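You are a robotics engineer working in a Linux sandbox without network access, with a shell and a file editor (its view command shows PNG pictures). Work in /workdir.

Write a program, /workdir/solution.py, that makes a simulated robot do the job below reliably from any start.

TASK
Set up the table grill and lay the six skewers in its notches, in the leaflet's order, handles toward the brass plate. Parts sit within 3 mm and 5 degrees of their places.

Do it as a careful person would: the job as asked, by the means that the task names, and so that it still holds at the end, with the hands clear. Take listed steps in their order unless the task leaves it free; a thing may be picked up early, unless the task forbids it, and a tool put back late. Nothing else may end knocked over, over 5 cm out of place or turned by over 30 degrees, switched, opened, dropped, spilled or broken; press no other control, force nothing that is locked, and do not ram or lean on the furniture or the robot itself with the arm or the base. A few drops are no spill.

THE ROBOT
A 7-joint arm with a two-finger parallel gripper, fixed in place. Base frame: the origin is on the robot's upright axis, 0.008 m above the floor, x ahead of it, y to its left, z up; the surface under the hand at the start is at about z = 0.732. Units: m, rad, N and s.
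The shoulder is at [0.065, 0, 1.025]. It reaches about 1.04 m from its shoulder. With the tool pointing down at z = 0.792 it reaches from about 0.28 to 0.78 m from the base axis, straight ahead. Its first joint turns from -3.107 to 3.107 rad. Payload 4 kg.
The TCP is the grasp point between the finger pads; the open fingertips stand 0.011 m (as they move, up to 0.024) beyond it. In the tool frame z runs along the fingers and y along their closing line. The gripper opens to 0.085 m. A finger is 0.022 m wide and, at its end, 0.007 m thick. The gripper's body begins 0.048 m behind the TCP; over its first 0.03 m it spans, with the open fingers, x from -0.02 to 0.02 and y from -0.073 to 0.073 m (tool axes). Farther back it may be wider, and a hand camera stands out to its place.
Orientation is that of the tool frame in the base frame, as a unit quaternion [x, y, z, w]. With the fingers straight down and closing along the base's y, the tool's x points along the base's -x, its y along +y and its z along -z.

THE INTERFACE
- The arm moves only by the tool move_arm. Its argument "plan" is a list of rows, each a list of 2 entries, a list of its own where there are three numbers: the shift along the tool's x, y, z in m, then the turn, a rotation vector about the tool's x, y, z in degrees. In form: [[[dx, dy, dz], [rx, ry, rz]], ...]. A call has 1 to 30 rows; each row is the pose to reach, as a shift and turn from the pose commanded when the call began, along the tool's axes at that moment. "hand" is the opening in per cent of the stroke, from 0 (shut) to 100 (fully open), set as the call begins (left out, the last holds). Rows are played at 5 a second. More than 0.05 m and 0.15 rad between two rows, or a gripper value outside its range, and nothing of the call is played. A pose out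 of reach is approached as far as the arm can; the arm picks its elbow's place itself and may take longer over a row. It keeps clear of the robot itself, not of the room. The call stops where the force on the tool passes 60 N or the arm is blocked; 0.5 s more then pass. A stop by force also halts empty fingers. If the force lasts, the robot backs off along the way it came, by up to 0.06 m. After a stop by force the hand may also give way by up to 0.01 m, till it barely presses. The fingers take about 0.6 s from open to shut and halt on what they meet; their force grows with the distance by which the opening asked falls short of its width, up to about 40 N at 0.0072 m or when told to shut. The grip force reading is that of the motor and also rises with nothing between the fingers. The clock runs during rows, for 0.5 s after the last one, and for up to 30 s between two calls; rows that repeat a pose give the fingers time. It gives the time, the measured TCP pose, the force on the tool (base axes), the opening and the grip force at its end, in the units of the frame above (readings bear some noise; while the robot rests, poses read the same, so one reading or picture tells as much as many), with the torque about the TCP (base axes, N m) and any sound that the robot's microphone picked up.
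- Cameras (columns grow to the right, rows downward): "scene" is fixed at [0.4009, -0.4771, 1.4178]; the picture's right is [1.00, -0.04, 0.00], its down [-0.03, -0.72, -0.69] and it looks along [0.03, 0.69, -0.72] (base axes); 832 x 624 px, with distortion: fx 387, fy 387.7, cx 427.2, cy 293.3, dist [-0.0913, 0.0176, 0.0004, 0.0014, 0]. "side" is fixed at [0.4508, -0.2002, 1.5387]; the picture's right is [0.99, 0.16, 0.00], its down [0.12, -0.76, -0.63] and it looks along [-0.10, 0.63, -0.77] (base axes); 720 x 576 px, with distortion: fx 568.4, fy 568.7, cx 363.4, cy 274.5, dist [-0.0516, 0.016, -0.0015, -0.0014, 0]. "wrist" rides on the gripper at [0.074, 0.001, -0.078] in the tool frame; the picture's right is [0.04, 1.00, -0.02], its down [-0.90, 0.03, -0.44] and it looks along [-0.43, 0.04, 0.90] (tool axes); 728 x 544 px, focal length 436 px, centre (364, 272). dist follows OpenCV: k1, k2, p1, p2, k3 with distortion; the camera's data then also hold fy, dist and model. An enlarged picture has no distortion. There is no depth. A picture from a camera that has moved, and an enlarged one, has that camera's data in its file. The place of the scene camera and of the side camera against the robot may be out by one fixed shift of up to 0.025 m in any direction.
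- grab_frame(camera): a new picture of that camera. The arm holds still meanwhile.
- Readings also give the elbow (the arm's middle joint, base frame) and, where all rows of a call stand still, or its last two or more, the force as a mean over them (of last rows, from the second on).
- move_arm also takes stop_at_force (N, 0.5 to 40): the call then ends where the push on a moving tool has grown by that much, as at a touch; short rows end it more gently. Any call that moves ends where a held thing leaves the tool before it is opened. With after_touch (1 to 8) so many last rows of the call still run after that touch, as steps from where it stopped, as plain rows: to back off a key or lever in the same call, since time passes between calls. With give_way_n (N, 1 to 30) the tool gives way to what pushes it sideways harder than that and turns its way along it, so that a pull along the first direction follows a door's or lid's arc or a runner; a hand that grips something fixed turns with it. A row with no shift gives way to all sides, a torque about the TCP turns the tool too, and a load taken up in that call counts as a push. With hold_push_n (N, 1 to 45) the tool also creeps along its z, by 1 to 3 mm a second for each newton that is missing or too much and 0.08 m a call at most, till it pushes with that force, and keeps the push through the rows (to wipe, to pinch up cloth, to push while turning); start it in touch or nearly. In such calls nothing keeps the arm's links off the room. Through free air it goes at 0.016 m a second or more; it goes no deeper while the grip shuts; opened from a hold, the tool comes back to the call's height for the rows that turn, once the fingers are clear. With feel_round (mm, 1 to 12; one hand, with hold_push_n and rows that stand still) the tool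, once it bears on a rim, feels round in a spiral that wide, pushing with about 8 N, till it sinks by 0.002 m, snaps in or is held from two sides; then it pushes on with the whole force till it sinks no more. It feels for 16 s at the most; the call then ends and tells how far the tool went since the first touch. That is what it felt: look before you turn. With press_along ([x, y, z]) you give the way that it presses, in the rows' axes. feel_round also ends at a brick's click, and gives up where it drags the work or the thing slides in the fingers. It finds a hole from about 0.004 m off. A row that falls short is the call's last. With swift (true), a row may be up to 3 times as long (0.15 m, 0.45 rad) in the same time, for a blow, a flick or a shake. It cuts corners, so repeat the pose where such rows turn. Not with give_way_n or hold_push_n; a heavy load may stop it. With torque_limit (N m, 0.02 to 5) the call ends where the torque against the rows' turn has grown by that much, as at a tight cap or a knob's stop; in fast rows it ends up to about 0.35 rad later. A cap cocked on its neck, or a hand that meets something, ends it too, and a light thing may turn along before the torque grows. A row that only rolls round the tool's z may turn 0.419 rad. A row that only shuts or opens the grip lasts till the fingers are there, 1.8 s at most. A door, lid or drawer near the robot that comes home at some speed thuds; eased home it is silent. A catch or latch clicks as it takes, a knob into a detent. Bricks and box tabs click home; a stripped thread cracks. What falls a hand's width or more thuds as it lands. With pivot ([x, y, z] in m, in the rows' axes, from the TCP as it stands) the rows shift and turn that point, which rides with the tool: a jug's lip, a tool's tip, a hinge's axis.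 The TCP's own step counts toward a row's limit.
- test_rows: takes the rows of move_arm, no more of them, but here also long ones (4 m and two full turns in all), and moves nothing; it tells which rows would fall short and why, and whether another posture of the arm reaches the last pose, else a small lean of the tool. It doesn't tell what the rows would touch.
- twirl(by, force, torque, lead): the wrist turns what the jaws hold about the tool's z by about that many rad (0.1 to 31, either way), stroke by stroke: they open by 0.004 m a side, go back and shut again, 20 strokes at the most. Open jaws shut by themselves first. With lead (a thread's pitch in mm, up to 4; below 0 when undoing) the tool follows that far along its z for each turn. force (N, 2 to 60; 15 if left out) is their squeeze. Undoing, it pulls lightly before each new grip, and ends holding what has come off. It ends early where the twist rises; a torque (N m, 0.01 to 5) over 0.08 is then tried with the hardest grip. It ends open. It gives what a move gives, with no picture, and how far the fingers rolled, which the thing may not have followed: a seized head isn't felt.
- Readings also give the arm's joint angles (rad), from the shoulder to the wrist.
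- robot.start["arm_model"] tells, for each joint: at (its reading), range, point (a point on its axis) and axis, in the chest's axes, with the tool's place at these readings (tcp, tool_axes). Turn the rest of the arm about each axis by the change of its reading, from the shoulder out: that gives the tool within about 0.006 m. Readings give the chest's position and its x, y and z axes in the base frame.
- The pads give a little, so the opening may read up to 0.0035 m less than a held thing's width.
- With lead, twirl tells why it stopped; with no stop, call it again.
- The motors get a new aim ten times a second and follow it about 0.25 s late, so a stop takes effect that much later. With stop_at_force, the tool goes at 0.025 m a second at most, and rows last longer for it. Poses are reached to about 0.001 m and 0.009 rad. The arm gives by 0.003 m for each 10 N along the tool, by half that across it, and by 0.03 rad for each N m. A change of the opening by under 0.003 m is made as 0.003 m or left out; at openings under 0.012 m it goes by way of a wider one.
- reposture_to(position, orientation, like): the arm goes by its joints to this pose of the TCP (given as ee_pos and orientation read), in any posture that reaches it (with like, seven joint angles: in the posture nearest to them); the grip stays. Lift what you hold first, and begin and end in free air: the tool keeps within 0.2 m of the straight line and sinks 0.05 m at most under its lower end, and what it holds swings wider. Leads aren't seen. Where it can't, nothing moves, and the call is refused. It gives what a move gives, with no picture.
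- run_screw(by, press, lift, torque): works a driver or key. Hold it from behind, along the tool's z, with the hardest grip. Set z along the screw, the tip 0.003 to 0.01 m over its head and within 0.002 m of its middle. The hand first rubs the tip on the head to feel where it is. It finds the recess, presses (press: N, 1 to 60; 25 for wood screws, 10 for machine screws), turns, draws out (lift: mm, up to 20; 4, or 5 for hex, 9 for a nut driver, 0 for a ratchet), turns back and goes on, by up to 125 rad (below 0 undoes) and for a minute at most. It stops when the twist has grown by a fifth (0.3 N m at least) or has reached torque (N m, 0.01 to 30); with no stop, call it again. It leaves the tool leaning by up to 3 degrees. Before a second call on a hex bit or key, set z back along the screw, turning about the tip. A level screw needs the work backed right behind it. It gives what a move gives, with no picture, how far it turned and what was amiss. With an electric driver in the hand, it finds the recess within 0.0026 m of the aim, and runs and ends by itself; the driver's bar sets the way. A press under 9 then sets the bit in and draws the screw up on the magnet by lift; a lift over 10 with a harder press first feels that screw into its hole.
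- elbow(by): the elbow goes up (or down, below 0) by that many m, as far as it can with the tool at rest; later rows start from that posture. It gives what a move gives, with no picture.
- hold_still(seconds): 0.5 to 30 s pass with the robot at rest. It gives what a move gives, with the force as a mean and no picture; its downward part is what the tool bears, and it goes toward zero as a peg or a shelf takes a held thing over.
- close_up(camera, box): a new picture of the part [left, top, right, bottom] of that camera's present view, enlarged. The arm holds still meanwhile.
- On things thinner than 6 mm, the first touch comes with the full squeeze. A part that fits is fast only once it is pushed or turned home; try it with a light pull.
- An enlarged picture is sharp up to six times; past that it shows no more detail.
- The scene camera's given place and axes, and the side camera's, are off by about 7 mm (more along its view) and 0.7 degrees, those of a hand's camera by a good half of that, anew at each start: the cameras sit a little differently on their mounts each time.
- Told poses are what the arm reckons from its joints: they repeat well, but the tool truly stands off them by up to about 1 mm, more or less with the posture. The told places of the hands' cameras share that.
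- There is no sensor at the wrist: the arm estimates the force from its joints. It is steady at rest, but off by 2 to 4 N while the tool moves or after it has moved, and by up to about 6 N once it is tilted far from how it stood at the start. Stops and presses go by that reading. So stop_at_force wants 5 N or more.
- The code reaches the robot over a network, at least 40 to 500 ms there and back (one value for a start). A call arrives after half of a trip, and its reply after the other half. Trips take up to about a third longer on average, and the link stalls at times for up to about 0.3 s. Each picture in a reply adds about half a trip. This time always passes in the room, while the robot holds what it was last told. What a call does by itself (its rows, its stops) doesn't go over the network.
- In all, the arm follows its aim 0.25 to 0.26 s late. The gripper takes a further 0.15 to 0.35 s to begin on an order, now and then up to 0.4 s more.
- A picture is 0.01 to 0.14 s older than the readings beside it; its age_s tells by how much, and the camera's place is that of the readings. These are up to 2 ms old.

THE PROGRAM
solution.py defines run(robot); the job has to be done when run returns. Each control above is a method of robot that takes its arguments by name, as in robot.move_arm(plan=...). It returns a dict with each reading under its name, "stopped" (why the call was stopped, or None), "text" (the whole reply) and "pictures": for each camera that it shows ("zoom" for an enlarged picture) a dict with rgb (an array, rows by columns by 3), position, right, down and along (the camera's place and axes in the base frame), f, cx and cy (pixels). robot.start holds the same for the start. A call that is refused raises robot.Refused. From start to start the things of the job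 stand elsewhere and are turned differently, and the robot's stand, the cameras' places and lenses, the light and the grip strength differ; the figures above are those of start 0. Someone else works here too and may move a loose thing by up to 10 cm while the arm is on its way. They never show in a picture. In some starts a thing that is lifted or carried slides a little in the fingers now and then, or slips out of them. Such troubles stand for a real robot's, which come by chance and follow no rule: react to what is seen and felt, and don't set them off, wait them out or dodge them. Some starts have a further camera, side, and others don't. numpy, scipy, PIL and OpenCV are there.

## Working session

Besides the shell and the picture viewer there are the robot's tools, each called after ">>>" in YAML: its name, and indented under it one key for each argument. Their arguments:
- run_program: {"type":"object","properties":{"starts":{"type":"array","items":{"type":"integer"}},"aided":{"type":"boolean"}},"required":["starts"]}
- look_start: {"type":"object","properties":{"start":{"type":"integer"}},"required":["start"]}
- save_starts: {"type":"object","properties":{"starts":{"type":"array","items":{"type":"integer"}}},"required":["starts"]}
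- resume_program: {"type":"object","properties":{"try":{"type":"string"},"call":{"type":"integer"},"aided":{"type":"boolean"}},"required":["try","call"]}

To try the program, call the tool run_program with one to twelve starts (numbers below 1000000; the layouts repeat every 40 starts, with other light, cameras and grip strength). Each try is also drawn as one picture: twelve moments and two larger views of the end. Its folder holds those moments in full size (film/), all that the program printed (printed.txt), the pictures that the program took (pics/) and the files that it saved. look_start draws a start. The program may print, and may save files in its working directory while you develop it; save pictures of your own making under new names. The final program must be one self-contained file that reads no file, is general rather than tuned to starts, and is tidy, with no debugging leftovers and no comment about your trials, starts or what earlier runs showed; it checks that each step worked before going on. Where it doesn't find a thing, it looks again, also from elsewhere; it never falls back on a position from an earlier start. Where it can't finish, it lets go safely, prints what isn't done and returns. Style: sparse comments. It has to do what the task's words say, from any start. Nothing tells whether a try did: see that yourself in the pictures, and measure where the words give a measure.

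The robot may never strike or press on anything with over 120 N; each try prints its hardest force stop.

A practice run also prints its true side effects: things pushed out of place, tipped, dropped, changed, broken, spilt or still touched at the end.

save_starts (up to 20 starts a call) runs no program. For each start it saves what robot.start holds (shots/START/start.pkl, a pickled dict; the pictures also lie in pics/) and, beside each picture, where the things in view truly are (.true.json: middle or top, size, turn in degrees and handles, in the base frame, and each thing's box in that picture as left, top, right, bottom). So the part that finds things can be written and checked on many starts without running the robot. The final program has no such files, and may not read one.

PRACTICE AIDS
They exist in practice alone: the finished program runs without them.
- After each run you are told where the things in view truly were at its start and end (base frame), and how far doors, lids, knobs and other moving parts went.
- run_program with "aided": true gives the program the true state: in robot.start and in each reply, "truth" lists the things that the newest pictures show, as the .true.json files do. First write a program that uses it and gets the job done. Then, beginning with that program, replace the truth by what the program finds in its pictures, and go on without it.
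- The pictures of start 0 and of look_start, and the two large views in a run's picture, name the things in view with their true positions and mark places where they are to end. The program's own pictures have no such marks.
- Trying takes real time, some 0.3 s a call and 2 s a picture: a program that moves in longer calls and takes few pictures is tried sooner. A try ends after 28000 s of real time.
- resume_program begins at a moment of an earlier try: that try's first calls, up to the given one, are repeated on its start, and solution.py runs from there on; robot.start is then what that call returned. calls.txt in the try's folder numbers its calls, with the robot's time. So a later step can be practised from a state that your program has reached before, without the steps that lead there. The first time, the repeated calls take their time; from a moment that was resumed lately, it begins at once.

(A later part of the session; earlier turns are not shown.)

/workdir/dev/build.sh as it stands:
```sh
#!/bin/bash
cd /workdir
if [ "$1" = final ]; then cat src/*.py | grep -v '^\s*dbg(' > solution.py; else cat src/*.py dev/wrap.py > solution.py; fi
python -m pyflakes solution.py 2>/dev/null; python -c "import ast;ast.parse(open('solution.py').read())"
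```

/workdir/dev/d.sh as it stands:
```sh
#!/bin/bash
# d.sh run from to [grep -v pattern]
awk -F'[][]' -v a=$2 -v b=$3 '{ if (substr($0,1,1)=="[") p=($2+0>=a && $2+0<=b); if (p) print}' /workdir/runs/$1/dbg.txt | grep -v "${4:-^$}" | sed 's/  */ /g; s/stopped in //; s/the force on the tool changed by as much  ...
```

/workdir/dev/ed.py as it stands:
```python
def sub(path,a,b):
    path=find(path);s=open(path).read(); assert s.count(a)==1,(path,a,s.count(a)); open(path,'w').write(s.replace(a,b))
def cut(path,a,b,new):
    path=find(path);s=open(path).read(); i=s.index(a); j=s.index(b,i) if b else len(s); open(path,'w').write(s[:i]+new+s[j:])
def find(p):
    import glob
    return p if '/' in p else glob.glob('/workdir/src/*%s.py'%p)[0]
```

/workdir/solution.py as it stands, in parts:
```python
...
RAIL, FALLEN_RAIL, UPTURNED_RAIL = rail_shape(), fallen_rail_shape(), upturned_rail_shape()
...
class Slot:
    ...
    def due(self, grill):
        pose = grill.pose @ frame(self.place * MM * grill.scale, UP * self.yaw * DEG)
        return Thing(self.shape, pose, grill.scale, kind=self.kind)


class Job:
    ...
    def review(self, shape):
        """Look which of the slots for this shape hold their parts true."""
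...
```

>>> run_program:
  starts: [4032,1037,4036,2033,4014,120]
  aided: true

```text
start 4032: the program ran to its end; ended at 694 s after 436 calls; force stops 0; side effects: none; picture: runs/053_start4032/film.png
truly, at the start (base frame, m): table grill middle [0.553, 0.437, 0.789], turned -66.0 degrees; charcoal basket middle [0.238, 0.554, 0.77], turned -58.0 degrees; charcoal basket middle [0.548, 0.089, 0.77], turned -156.0 degrees; notched rail middle [0.473, 0.358, 0.758], turned -65.0 degrees; notched rail middle [0.418, 0.292, 0.758], turned -76.0 degrees; mince skewer middle [0.442, 0.678, 0.76], turned 108.0 degrees; chicken skewer middle [0.411, 0.711, 0.76], turned 109.0 degrees; pepper skewer middle [0.446, 0.636, 0.76], turned 110.0 degrees; mince skewer middle [0.768, 0.153, 0.76], turned 114.0 degrees; chicken skewer middle [0.751, 0.195, 0.76], turned 121.0 degrees; pepper skewer middle [0.701, 0.246, 0.76], turned -61.0 degrees; triangle pastry middle [0.692, -0.009, 0.758], turned -94.0 degrees; round biscuit middle [0.763, -0.031, 0.759], turned -106.0 degrees; long blue dish middle [0.763, -0.031, 0.749], turned -106.0 degrees; crescent pastry middle [0.842, -0.053, 0.76], turned -121.0 degrees; oblong plate middle [0.737, 0.199, 0.748], turned -57.0 degrees
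truly, at the end (base frame, m): table grill middle [0.553, 0.437, 0.789], turned -66.0 degrees; charcoal basket middle [0.526, 0.497, 0.796], turned -65.0 degrees; charcoal basket middle [0.582, 0.377, 0.796], turned -66.0 degrees; notched rail middle [0.605, 0.461, 0.833], turned -66.0 degrees; notched rail middle [0.501, 0.414, 0.833], turned -66.0 degrees; mince skewer middle [0.537, 0.408, 0.838], turned -66.0 degrees; chicken skewer middle [0.505, 0.482, 0.838], turned -66.0 degrees; pepper skewer middle [0.521, 0.446, 0.838], turned -66.0 degrees; mince skewer middle [0.487, 0.519, 0.838], turned -66.0 degrees; chicken skewer middle [0.555, 0.373, 0.838], turned -65.0 degrees; pepper skewer middle [0.571, 0.336, 0.838], turned -66.0 degrees; oblong plate middle [0.442, 0.677, 0.748], turned -59.0 degrees; grill leaflet middle [0.84, 0.523, 0.877], turned -60.0 degrees
The grill is set up and the six skewers lie in its notches.
real 534 s, cpu 54 s, 436 calls

start 1037: the program ran to its end; ended at 671 s after 416 calls; force stops 0; side effects: none; picture: runs/053_start1037/film.png
truly, at the start (base frame, m): table grill middle [0.435, 0.396, 0.777], turned -27.0 degrees; charcoal basket middle [0.091, 0.39, 0.758], turned 47.0 degrees; charcoal basket middle [0.475, 0.074, 0.758], turned -53.0 degrees; notched rail middle [0.278, 0.232, 0.746], turned 140.0 degrees; notched rail middle [0.352, 0.279, 0.746], turned -22.0 degrees; mince skewer middle [0.654, 0.188, 0.747], turned -36.0 degrees; chicken skewer middle [0.68, 0.165, 0.747], turned 141.0 degrees; pepper skewer middle [0.202, 0.558, 0.747], turned -22.0 degrees; mince skewer middle [0.148, 0.593, 0.747], turned 151.0 degrees; chicken skewer middle [0.62, 0.209, 0.747], turned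 137.0 degrees; pepper skewer middle [0.241, 0.541, 0.747], turned 156.0 degrees; oblong plate middle [0.653, 0.188, 0.736], turned -39.0 degrees; triangle pastry middle [0.737, -0.09, 0.747], turned -16.0 degrees; round biscuit middle [0.771, -0.03, 0.747], turned -28.0 degrees; long blue dish middle [0.771, -0.03, 0.737], turned -28.0 degrees
truly, at the end (base frame, m): table grill middle [0.435, 0.396, 0.777], turned -27.0 degrees; charcoal basket middle [0.376, 0.427, 0.784], turned -27.0 degrees; charcoal basket middle [0.495, 0.366, 0.784], turned -27.0 degrees; notched rail middle [0.41, 0.345, 0.821], turned 153.0 degrees; notched rail middle [0.462, 0.448, 0.821], turned -27.0 degrees; mince skewer middle [0.441, 0.364, 0.826], turned -27.0 degrees; chicken skewer middle [0.37, 0.399, 0.826], turned -27.0 degrees; pepper skewer middle [0.514, 0.328, 0.826], turned -27.0 degrees; mince skewer middle [0.334, 0.418, 0.826], turned -27.0 degrees; chicken skewer middle [0.478, 0.347, 0.826], turned -27.0 degrees; pepper skewer middle [0.406, 0.382, 0.826], turned -27.0 degrees; grill leaflet middle [0.62, 0.553, 0.866], turned -39.0 degrees; oblong plate middle [0.206, 0.569, 0.736], turned -28.0 degrees
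The grill is set up and the six skewers lie in its notches.
real 523 s, cpu 62 s, 416 calls

start 4036: the program ran to its end; ended at 618 s after 411 calls; force stops 0; side effects: none; picture: runs/053_start4036/film.png
truly, at the start (base frame, m): table grill middle [0.553, 0.336, 0.791], turned -57.0 degrees; charcoal basket middle [0.422, 0.178, 0.773], turned -62.0 degrees; charcoal basket middle [0.523, -0.095, 0.773], turned -54.0 degrees; notched rail middle [0.241, 0.319, 0.762], turned 122.0 degrees; notched rail middle [0.324, 0.127, 0.762], turned 125.0 degrees; mince skewer middle [0.626, 0.087, 0.763], turned -67.0 degrees; chicken skewer middle [0.366, 0.475, 0.763], turned 123.0 degrees; pepper skewer middle [0.691, 0.036, 0.763], turned -56.0 degrees; mince skewer middle [0.327, 0.551, 0.763], turned -49.0 degrees; chicken skewer middle [0.654, 0.057, 0.763], turned 122.0 degrees; pepper skewer middle [0.336, 0.516, 0.763], turned -56.0 degrees; oblong plate middle [0.35, 0.512, 0.752], turned -52.0 degrees
truly, at the end (base frame, m): table grill middle [0.553, 0.336, 0.791], turned -57.0 degrees; charcoal basket middle [0.518, 0.388, 0.798], turned -57.0 degrees; charcoal basket middle [0.587, 0.284, 0.798], turned -57.0 degrees; notched rail middle [0.598, 0.366, 0.833], turned 123.0 degrees; notched rail middle [0.508, 0.308, 0.833], turned -57.0 degrees; mince skewer middle [0.481, 0.404, 0.837], turned -57.0 degrees; chicken skewer middle [0.501, 0.371, 0.837], turned -57.0 degrees; pepper skewer middle [0.585, 0.244, 0.837], turned -58.0 degrees; mince skewer middle [0.541, 0.307, 0.837], turned -57.0 degrees; chicken skewer middle [0.563, 0.276, 0.837], turned -57.0 degrees; pepper skewer middle [0.522, 0.34, 0.837],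 turned -57.0 degrees; grill leaflet middle [0.731, 0.413, 0.882], turned -54.0 degrees; oblong plate middle [0.35, 0.512, 0.752], turned -52.0 degrees
truly, parts that move: white pastry box inner wall turns from 90 (shut) to 0 (open) degrees: 0 at the start, 0 to 0 on the way, 0 at the end
The grill is set up and the six skewers lie in its notches.
real 523 s, cpu 84 s, 411 calls

start 2033: the program ran to its end; ended at 730 s after 414 calls; force stops 0; side effects: none; picture: runs/053_start2033/film.png
truly, at the start (base frame, m): table grill middle [0.388, 0.521, 0.783], turned -53.0 degrees; charcoal basket middle [0.138, 0.454, 0.765], turned 131.0 degrees; charcoal basket middle [0.481, 0.144, 0.765], turned 54.0 degrees; notched rail middle [0.311, 0.419, 0.753], turned -41.0 degrees; notched rail middle [0.344, 0.282, 0.753], turned 118.0 degrees; mince skewer middle [0.23, 0.645, 0.755], turned 140.0 degrees; chicken skewer middle [0.197, 0.684, 0.755], turned -47.0 degrees; pepper skewer middle [0.611, 0.306, 0.755], turned 159.0 degrees; mince skewer middle [0.583, 0.337, 0.755], turned 163.0 degrees; chicken skewer middle [0.117, 0.711, 0.755], turned -61.0 degrees; pepper skewer middle [0.543, 0.372, 0.755], turned 159.0 degrees; oblong plate middle [0.179, 0.684, 0.744], turned -41.0 degrees
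truly, at the end (base frame, m): table grill middle [0.388, 0.521, 0.783], turned -53.0 degrees; charcoal basket middle [0.349, 0.572, 0.79], turned 127.0 degrees; charcoal basket middle [0.426, 0.469, 0.79], turned 127.0 degrees; notched rail middle [0.432, 0.555, 0.826], turned -53.0 degrees; notched rail middle [0.343, 0.488, 0.826], turned 127.0 degrees; mince skewer middle [0.309, 0.584, 0.83], turned -53.0 degrees; chicken skewer middle [0.333, 0.553, 0.83], turned -53.0 degrees; pepper skewer middle [0.356, 0.522, 0.83], turned -53.0 degrees; mince skewer middle [0.379, 0.491, 0.83], turned -53.0 degrees; chicken skewer middle [0.403, 0.46, 0.83], turned -53.0 degrees; pepper skewer middle [0.426, 0.429, 0.83], turned -53.0 degrees; oblong plate middle [0.179, 0.684, 0.744], turned -41.0 degrees; grill leaflet middle [0.545, 0.688, 0.873], turned -39.0 degrees
The grill is set up and the six skewers lie in its notches.
real 555 s, cpu 61 s, 414 calls

start 4014: the program ran to its end; ended at 597 s after 401 calls; force stops 0; side effects: none; picture: runs/053_start4014/film.png
truly, at the start (base frame, m): table grill middle [0.403, 0.607, 0.781], turned -62.0 degrees; charcoal basket middle [0.082, 0.579, 0.762], turned -44.0 degrees; charcoal basket middle [0.465, 0.264, 0.762], turned -34.0 degrees; notched rail middle [0.24, 0.425, 0.75], turned -55.0 degrees; notched rail middle [0.264, 0.498, 0.75], turned -46.0 degrees; mince skewer middle [0.615, 0.418, 0.752], turned -7.0 degrees; chicken skewer middle [0.548, 0.417, 0.752], turned -6.0 degrees; pepper skewer middle [0.104, 0.771, 0.752], turned 146.0 degrees; mince skewer middle [0.156, 0.752, 0.752], turned 134.0 degrees; chicken skewer middle [0.659, 0.433, 0.752], turned 179.0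 degrees; pepper skewer middle [0.172, 0.71, 0.752], turned 131.0 degrees
truly, at the end (base frame, m): table grill middle [0.403, 0.607, 0.781], turned -62.0 degrees; charcoal basket middle [0.373, 0.665, 0.789], turned -62.0 degrees; charcoal basket middle [0.435, 0.548, 0.789], turned -62.0 degrees; notched rail middle [0.352, 0.58, 0.826], turned -62.0 degrees; notched rail middle [0.454, 0.633, 0.826], turned -62.0 degrees; mince skewer middle [0.333, 0.683, 0.83], turned -62.0 degrees; chicken skewer middle [0.352, 0.647, 0.83], turned -62.0 degrees; pepper skewer middle [0.427, 0.505, 0.83], turned -62.0 degrees; mince skewer middle [0.389, 0.576, 0.83], turned -62.0 degrees; chicken skewer middle [0.408, 0.541, 0.83], turned -62.0 degrees; pepper skewer middle [0.37, 0.612, 0.83], turned -62.0 degrees; oblong plate middle [0.148, 0.759, 0.74], turned -36.0 degrees; grill leaflet middle [0.605, 0.753, 0.87], turned -36.0 degrees
The grill is set up and the six skewers lie in its notches.
real 483 s, cpu 56 s, 401 calls

start 120: the program ran to its end; ended at 849 s after 467 calls; force stops 0; side effects: none; picture: runs/053_start120/film.png
truly, at the start (base frame, m): table grill middle [0.366, 0.538, 0.773], turned -21.0 degrees; charcoal basket middle [-0.001, 0.569, 0.756], turned 35.0 degrees; charcoal basket middle [0.541, 0.181, 0.756], turned 139.0 degrees; notched rail middle [0.22, 0.373, 0.744], turned -34.0 degrees; notched rail middle [0.254, 0.421, 0.744], turned -45.0 degrees; mince skewer middle [0.195, 0.693, 0.746], turned -34.0 degrees; chicken skewer middle [0.561, 0.377, 0.746], turned 149.0 degrees; pepper skewer middle [0.091, 0.737, 0.746], turned 139.0 degrees; mince skewer middle [0.643, 0.338, 0.746], turned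 142.0 degrees; chicken skewer middle [0.13, 0.7, 0.746], turned 144.0 degrees; pepper skewer middle [0.605, 0.383, 0.746], turned 156.0 degrees; triangle pastry middle [0.695, 0.113, 0.745], turned -8.0 degrees; round biscuit middle [0.72, 0.179, 0.746], turned -20.0 degrees; long blue dish middle [0.72, 0.179, 0.736], turned -20.0 degrees
truly, at the end (base frame, m): table grill middle [0.366, 0.538, 0.773], turned -21.0 degrees; charcoal basket middle [0.307, 0.56, 0.781], turned -21.0 degrees; charcoal basket middle [0.423, 0.515, 0.781], turned 160.0 degrees; notched rail middle [0.346, 0.487, 0.816], turned 159.0 degrees; notched rail middle [0.385, 0.589, 0.816], turned 159.0 degrees; mince skewer middle [0.267, 0.549, 0.82], turned -21.0 degrees; chicken skewer middle [0.303, 0.536, 0.82], turned -21.0 degrees; pepper skewer middle [0.445, 0.482, 0.82], turned -21.0 degrees; mince skewer middle [0.374, 0.508, 0.82], turned -21.0 degrees; chicken skewer middle [0.409, 0.494, 0.82], turned -21.0 degrees; pepper skewer middle [0.338, 0.522, 0.82], turned -21.0 degrees; grill leaflet middle [0.466, 0.807, 0.864], turned -33.0 degrees; oblong plate middle [0.14, 0.712, 0.735], turned -36.0 degrees
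The grill is set up and the six skewers lie in its notches.
real 676 s, cpu 96 s, 467 calls
```

```bash
cd /workdir && python dev/sum.py 053; for d in runs/053_*; do echo $d; grep "pinch \|== sk\|TROUBLE\|NOT IN" $d/dbg.txt | awk '/==/{printf "\n %s%s",$4,substr($5,2,1)} / pinch [0-9]/{printf " %.1f:%.1f",$4*1000,$5} /STOP/{printf " STOP"} /NOT IN/{printf " NOTIN"}' | tr -d '\n'; echo; done
```

```text
053_start1037 OK   1.4 1.4 1.7 1.3 -0.6 -1.2 +0.0 -0.1 +1.5 +0.9 | 416 calls 671s
     [58] SLID 0.76 0.82 [244] SLID 0.49 0.78
053_start120 OK   0.8 1.7 0.7 0.6 -1.0 -0.1 -0.6 -0.7 -1.2 1.9 | 467 calls 848s
     [426] NOT IN PLACE skewer 6 (pepper)
053_start2033 OK   1.0 1.2 0.9 0.9 -0.7 -0.1 -0.3 -0.5 +0.1 -0.1 | 414 calls 730s
053_start4014 OK   0.9 1.3 0.7 0.5 -0.9 -0.9 -1.2 -1.1 -0.6 -0.5 | 401 calls 597s
053_start4032 OK   1.0 1.9 0.8 1.0 1.8 +0.6 +0.2 -1.0 +0.9 +0.1 | 436 calls 693s
     [60] SLID 0.8 0.83
053_start4036 OK   0.9 0.7 0.7 1.8 +1.4 -0.0 +0.6 -1.6 1.8 +0.7 | 411 calls 618s
runs/053_start1037
 1m 20.7:1.2 2c 21.3:2.4 3p 20.7:2.1 4m 21.3:0.8 5c 20.7:2.1 6p 20.7:1.9
runs/053_start120
 1m 19.5:1.0 2c 20.0:1.6 3p 20.0:0.6 20.0:2.2 4m 20.0:0.9 5c 20.0:1.2 6p 20.0:2.4 NOTIN 6p 20.0:0.9
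runs/053_start2033
 1m 20.0:0.9 2c 20.0:1.1 3p 20.9:4.8 4m 20.0:1.3 5c 20.0:0.9 6p 20.0:0.8
runs/053_start4014
 1m 20.8:1.0 2c 20.8:2.4 3p 21.7:4.1 4m 20.5:0.9 5c 21.1:0.9 6p 20.8:0.9
runs/053_start4032
 1m 20.7:1.0 2c 22.4:4.3 3p 21.1:0.5 20.7:1.4 4m 20.7:1.7 5c 21.1:0.9 6p 21.1:0.5 20.7:1.7
runs/053_start4036
 1m 20.0:1.2 2c 19.6:2.2 3p 20.4:4.0 4m 20.0:1.0 5c 20.0:0.8 6p 19.6:2.3
```

```bash
cd /workdir && dev/build.sh && cat >> solution.py <<'E'

_prep = Job.prepare
def _prepare(self):
    _prep(self)
    for s in self.slots[:4]:
        s.tries = 1; self.scene.placed[s] = s.due(self.scene.grill)
    self.review(RAIL)
    self.slots = self.slots[:5]
Job.prepare = _prepare
Job.rank = lambda self, slot, thing: np.linalg.norm(thing.place - slot.due(self.scene.grill).place)
E
sed -n 226,232p runs/048_start4032/calls.txt
```

```text
226 376.4 s move_arm
227 377.5 s move_arm
228 379.4 s move_arm
229 380.6 s hold_still
230 380.8 s grab_frame
231 382.6 s move_arm
232 383.8 s hold_still
```

>>> resume_program:
  try: "048_start4032"
  call: 230
  aided: true

```text
start 4032: the program ran to its end; ended at 703 s after 179 calls; force stops 0; side effects: none; picture: runs/054_start4032/film.png
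truly, at the start (base frame, m): table grill middle [0.553, 0.437, 0.789], turned -66.0 degrees; charcoal basket middle [0.238, 0.554, 0.77], turned -58.0 degrees; charcoal basket middle [0.548, 0.089, 0.77], turned -156.0 degrees; notched rail middle [0.473, 0.358, 0.758], turned -65.0 degrees; notched rail middle [0.418, 0.292, 0.758], turned -76.0 degrees; mince skewer middle [0.442, 0.678, 0.76], turned 108.0 degrees; chicken skewer middle [0.411, 0.711, 0.76], turned 109.0 degrees; pepper skewer middle [0.446, 0.636, 0.76], turned 110.0 degrees; mince skewer middle [0.768, 0.153, 0.76], turned 114.0 degrees; chicken skewer middle [0.751, 0.195, 0.76], turned 121.0 degrees; pepper skewer middle [0.701, 0.246, 0.76], turned -61.0 degrees; triangle pastry middle [0.692, -0.009, 0.758], turned -94.0 degrees; round biscuit middle [0.763, -0.031, 0.759], turned -106.0 degrees; long blue dish middle [0.763, -0.031, 0.749], turned -106.0 degrees; crescent pastry middle [0.842, -0.053, 0.76], turned -121.0 degrees; oblong plate middle [0.737, 0.199, 0.748], turned -57.0 degrees
truly, at the end (base frame, m): table grill middle [0.553, 0.437, 0.789], turned -66.0 degrees; charcoal basket middle [0.526, 0.498, 0.796], turned -66.0 degrees; charcoal basket middle [0.581, 0.377, 0.796], turned -66.0 degrees; notched rail middle [0.605, 0.461, 0.833], turned -66.0 degrees; notched rail middle [0.501, 0.414, 0.833], turned -66.0 degrees; mince skewer middle [0.489, 0.519, 0.838], turned -66.0 degrees; chicken skewer middle [0.411, 0.711, 0.76], turned 109.0 degrees; pepper skewer middle [0.446, 0.636, 0.76], turned 110.0 degrees; mince skewer middle [0.768, 0.153, 0.76], turned 114.0 degrees; chicken skewer middle [0.751, 0.195, 0.76], turned 121.0 degrees; pepper skewer middle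 [0.701, 0.246, 0.76], turned -61.0 degrees; oblong plate middle [0.737, 0.199, 0.748], turned -57.0 degrees; grill leaflet middle [0.84, 0.523, 0.877], turned -60.0 degrees
skewer 1 (mince): it slipped out of the fingers.
The grill is set up and the six skewers lie in its notches.
real 233 s, cpu 34 s, 179 calls
```

```bash
cd /workdir && dev/d.sh 054_start4032 30 400 'grill\|still' ; dev/build.sh final; awk 'length>120' solution.py; grep -n "dbg\|chk(" solution.py; cp solution.py old/final_055.py; diff old/final_048.py solution.py
```

```text
[52] brass 0.7698412698412699 1.0 [0.1 0.47 0.6 0.68]
[52] loose
 chicken s0.87 v1.00 err[-0.4 -0.4 -1.2 -0.3]
 mince s0.84 v1.00 err[-0.1 -0.7 -1.2 -0.4]
 pepper s0.84 v1.00 err[ 1.6 0.1 -1.2 0.4]
 pepper s0.83 v1.00 err[-1.1 -0.3 -1.2 -0.3]
 chicken s0.83 v1.00 err[-0.2 -0.3 -1.2 -0.3]
 mince s0.78 v1.00 err[-0.1 0.3 -1.2 0.2]
 basket s0.77 v0.71 err[ -8.4 2.5 -27.1 -89.9]
[52] leaflet [(0.2), (0.68), (0.53), (0.27)] 0.9127636232398397 0.40782066558787655 ['m', 'cc', 'pp', 'mm', 'cc', 'pp']
[59] review rail 1 [-0.1 -0.2 -0.2] [ 0. 0. -0.] rail s0.92 v1.00 err[ 0.3 0.5 -0.9 0.2]
[59] review rail 2 [ 0.1 0.2 -0.3] [ 0. 0. -0.1] rail s0.90 v1.00 err[ 0.3 0.2 -1. 0.2]
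[65] examine mince s0.74 v1.00 err[-0.3 -0.2 -1.2 -0.1]
[65] == skewer 1 (mince) mince s0.74 v1.00 err[-0.3 -0.2 -1.2 -0.1]
[65] grasp cost 9.2 yaw 0 [-6. -7.] [-18. 2. 19.] 26
[78] pinch 0.9 0.0204 0.3333333333333333
[84] pinch 1.0762318570503617 0.0207 0.3666666666666667
[90] pinch 1.286972233477856 0.0201 0.6666666666666666
[90] width 0.0201 0.8 [0.5 0.5 0.4]
[101] TROUBLE it slipped out of the fingers
[109] review skewer 1 (mince) [12. 0.7 -0. ] [-0. -0. 0.9] mince s0.39 v1.00 err[ -63.3 121.4 77.1 -174.9] WRONG KIND
[115] examine mince s0.73 v1.00 err[-0.3 0.2 -1.2 -0.4]
[121] examine mince s0.76 v1.00 err[-0.1 0.5 -1.2 -0. ]
[121] == skewer 1 (mince) mince s0.76 v1.00 err[-0.1 0.5 -1.2 -0. ]
[121] grasp cost 9.1 yaw 0 [-6. -7.] [-18. 2. 19.] 26
[134] pinch 0.9 0.0204 0.6333333333333333
[140] pinch 1.0762318570503617 0.0204 0.3666666666666667
[146] pinch 1.286972233477856 0.0204 0.19999999999999998
[152] pinch 1.5389783520090272 0.0201 0.7666666666666666
[158] pinch 1.840330588603312 0.0184 1.8333333333333333
[158] width 0.0184 1.9 [ 0.2 -0.4 0.8]
[163] in hand [-0.1 0. -0.2] [-0. -0. -0.] mince s0.77 v0.53 err[ 0.6 0.4 -1.8 0.4] tilt1 2.1
[167] in hand [-0.1 0.4 -0. ] [-0. -0.2 -0.3] mince s0.67 v0.53 err[-0.4 0.6 -1.9 0.2] tilt1 1.9
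[169] down [[-0.2, 0.2, 0.3], [-0.0, 0.2, 0.1]] slant 6
[169] gap 0.3
[178] review skewer 1 (mince) [ 1.1 -0.1 -0. ] [ 0. 0. -0.1] mince s0.78 v1.00 err[ 0.9 -0. -0.9 0.1] tilt10
        """Food bears a few newtons only, so the fingers barely touch it at first, and press a little more after a slip."""
23a24,27
> class Slipped(Trouble):
>     """The held part has left the fingers."""
> 
> 
725c729
<                 raise Trouble("it slipped out of the fingers")
---
>                 raise Slipped("it slipped out of the fingers")
1090,1091c1094,1095
<     def find(self, kind, near):
<         """Yield the loose parts of this kind, the nearest to a point first; then search the whole table for more."""
---
>     def find(self, kind, rank):
>         """Yield the loose parts of this kind, the lowest in rank first; then search the whole table for more."""
1102c1106
<                 guesses.sort(key=lambda t: np.linalg.norm(t.place - near) * bool(t.support))
---
>                 guesses.sort(key=lambda t: rank(t) if t.support else 0)
1237a1242
> PINCH_FORCES = (0.6, 0.9, 1.4, 1.8)
1244c1249
<     def __init__(self, scene, thing, grasp, goal=None, entry=0.0):
---
>     def __init__(self, scene, thing, grasp, goal=None, entry=0.0, slips=0):
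1246c1251
<         self.goal, self.entry, self.held = goal, entry, None
---
>         self.goal, self.entry, self.slips, self.held = goal, entry, slips, None
1263c1268
<         """Food bears a few newtons only, so the fingers close just far enough to touch it."""
---
>         """Food bears a few newtons only, so the fingers barely touch it at first, and press a little more after a slip."""
1267c1272
<             if squeeze > 0.6:
---
>             if squeeze > np.take(PINCH_FORCES, self.slips, mode="clip"):
1407c1412
<         self.tries = self.mishaps = 0
---
>         self.tries = self.mishaps = self.slips = 0
1415,1416d1419
<     MOST_TRIES = 14
< 
1468a1472,1482
>     def rank(self, slot, thing):
>         """Near parts go first. But mince is hard to hold between other skewers: take the freer, and free the other."""
>         scene = self.scene
>         way = np.linalg.norm(thing.place - slot.due(scene.grill).place)
>         if thing.shape is not SKEWER or np.hypot(*(thing.place - scene.grill.place)[:2]) < 0.16:
>             return way
>         if thing.kind == "mince":
>             grasp = choose_grasp(scene, thing, GRIPS[SKEWER], [slot.due(scene.grill).pose])[0]
>             return 1 + 5 * way + (grasp.cost if grasp else IMPOSSIBLE)
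>         return 1 + min((t.distance(thing.place) for t in scene.loose if t.kind == "mince" and t.support), default=way)
> 
1472c1486
<         for thing in scene.find(slot.kind, slot.due(scene.grill).place):
---
>         for thing in scene.find(slot.kind, functools.partial(self.rank, slot)):
1481c1495
<                 Transfer(scene, thing, grasp, inverse(scene.grill.pose) @ goal, entry).carry()
---
>                 Transfer(scene, thing, grasp, inverse(scene.grill.pose) @ goal, entry, slot.slips).carry()
1483c1497
<         slot.tries += self.MOST_TRIES // 2
---
>         slot.tries += 5
1513a1528,1537
>     def attempt(self, slot):
>         slot.tries += 1
>         try:
>             self.fill(slot)
>         except Trouble as trouble:
>             print(f"{slot.name}: {trouble}.")
>             slot.mishaps += 1
>             slot.slips += isinstance(trouble, Slipped)
>         self.review(slot.shape)
> 
1514a1539
>         """Fill the slots in their order; one that keeps failing gets a second round after the others of its shape."""
1516,1524c1541,1543
<             while todo := [s for s in self.open_slots() if s.shape is shape and s.tries < self.MOST_TRIES]:
<                 slot = todo[0]
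<                 slot.tries += 1
<                 try:
<                     self.fill(slot)
<                 except Trouble as trouble:
<                     print(f"{slot.name}: {trouble}.")
<                     slot.mishaps += 1
<                 self.review(shape)
---
>             for most_tries in (10, 18):
>                 while todo := [slot for slot in self.open_slots() if slot.shape is shape and slot.tries < most_tries]:
>                     self.attempt(todo[0])
```

```bash
cd /workdir && python - <<'E'
exec(open('dev/ed.py').read())
sub('transfer','so the fingers barely touch it at first, and press a little more after a slip.','so the fingers barely touch it, and press a little more after a slip.')
E
dev/build.sh final; awk 'length>120' solution.py; grep -n "dbg\|chk(" solution.py; cp solution.py old/final_055.py; rm -rf old/src_055; cp -r src old/src_055; python -c "
print([5000+((k-5000)%40) for k in (32,37,36,33,14,0,31,11,18,23,6,10)])"
```

```text
[5032, 5037, 5036, 5033, 5014, 5000, 5031, 5011, 5018, 5023, 5006, 5010]
```

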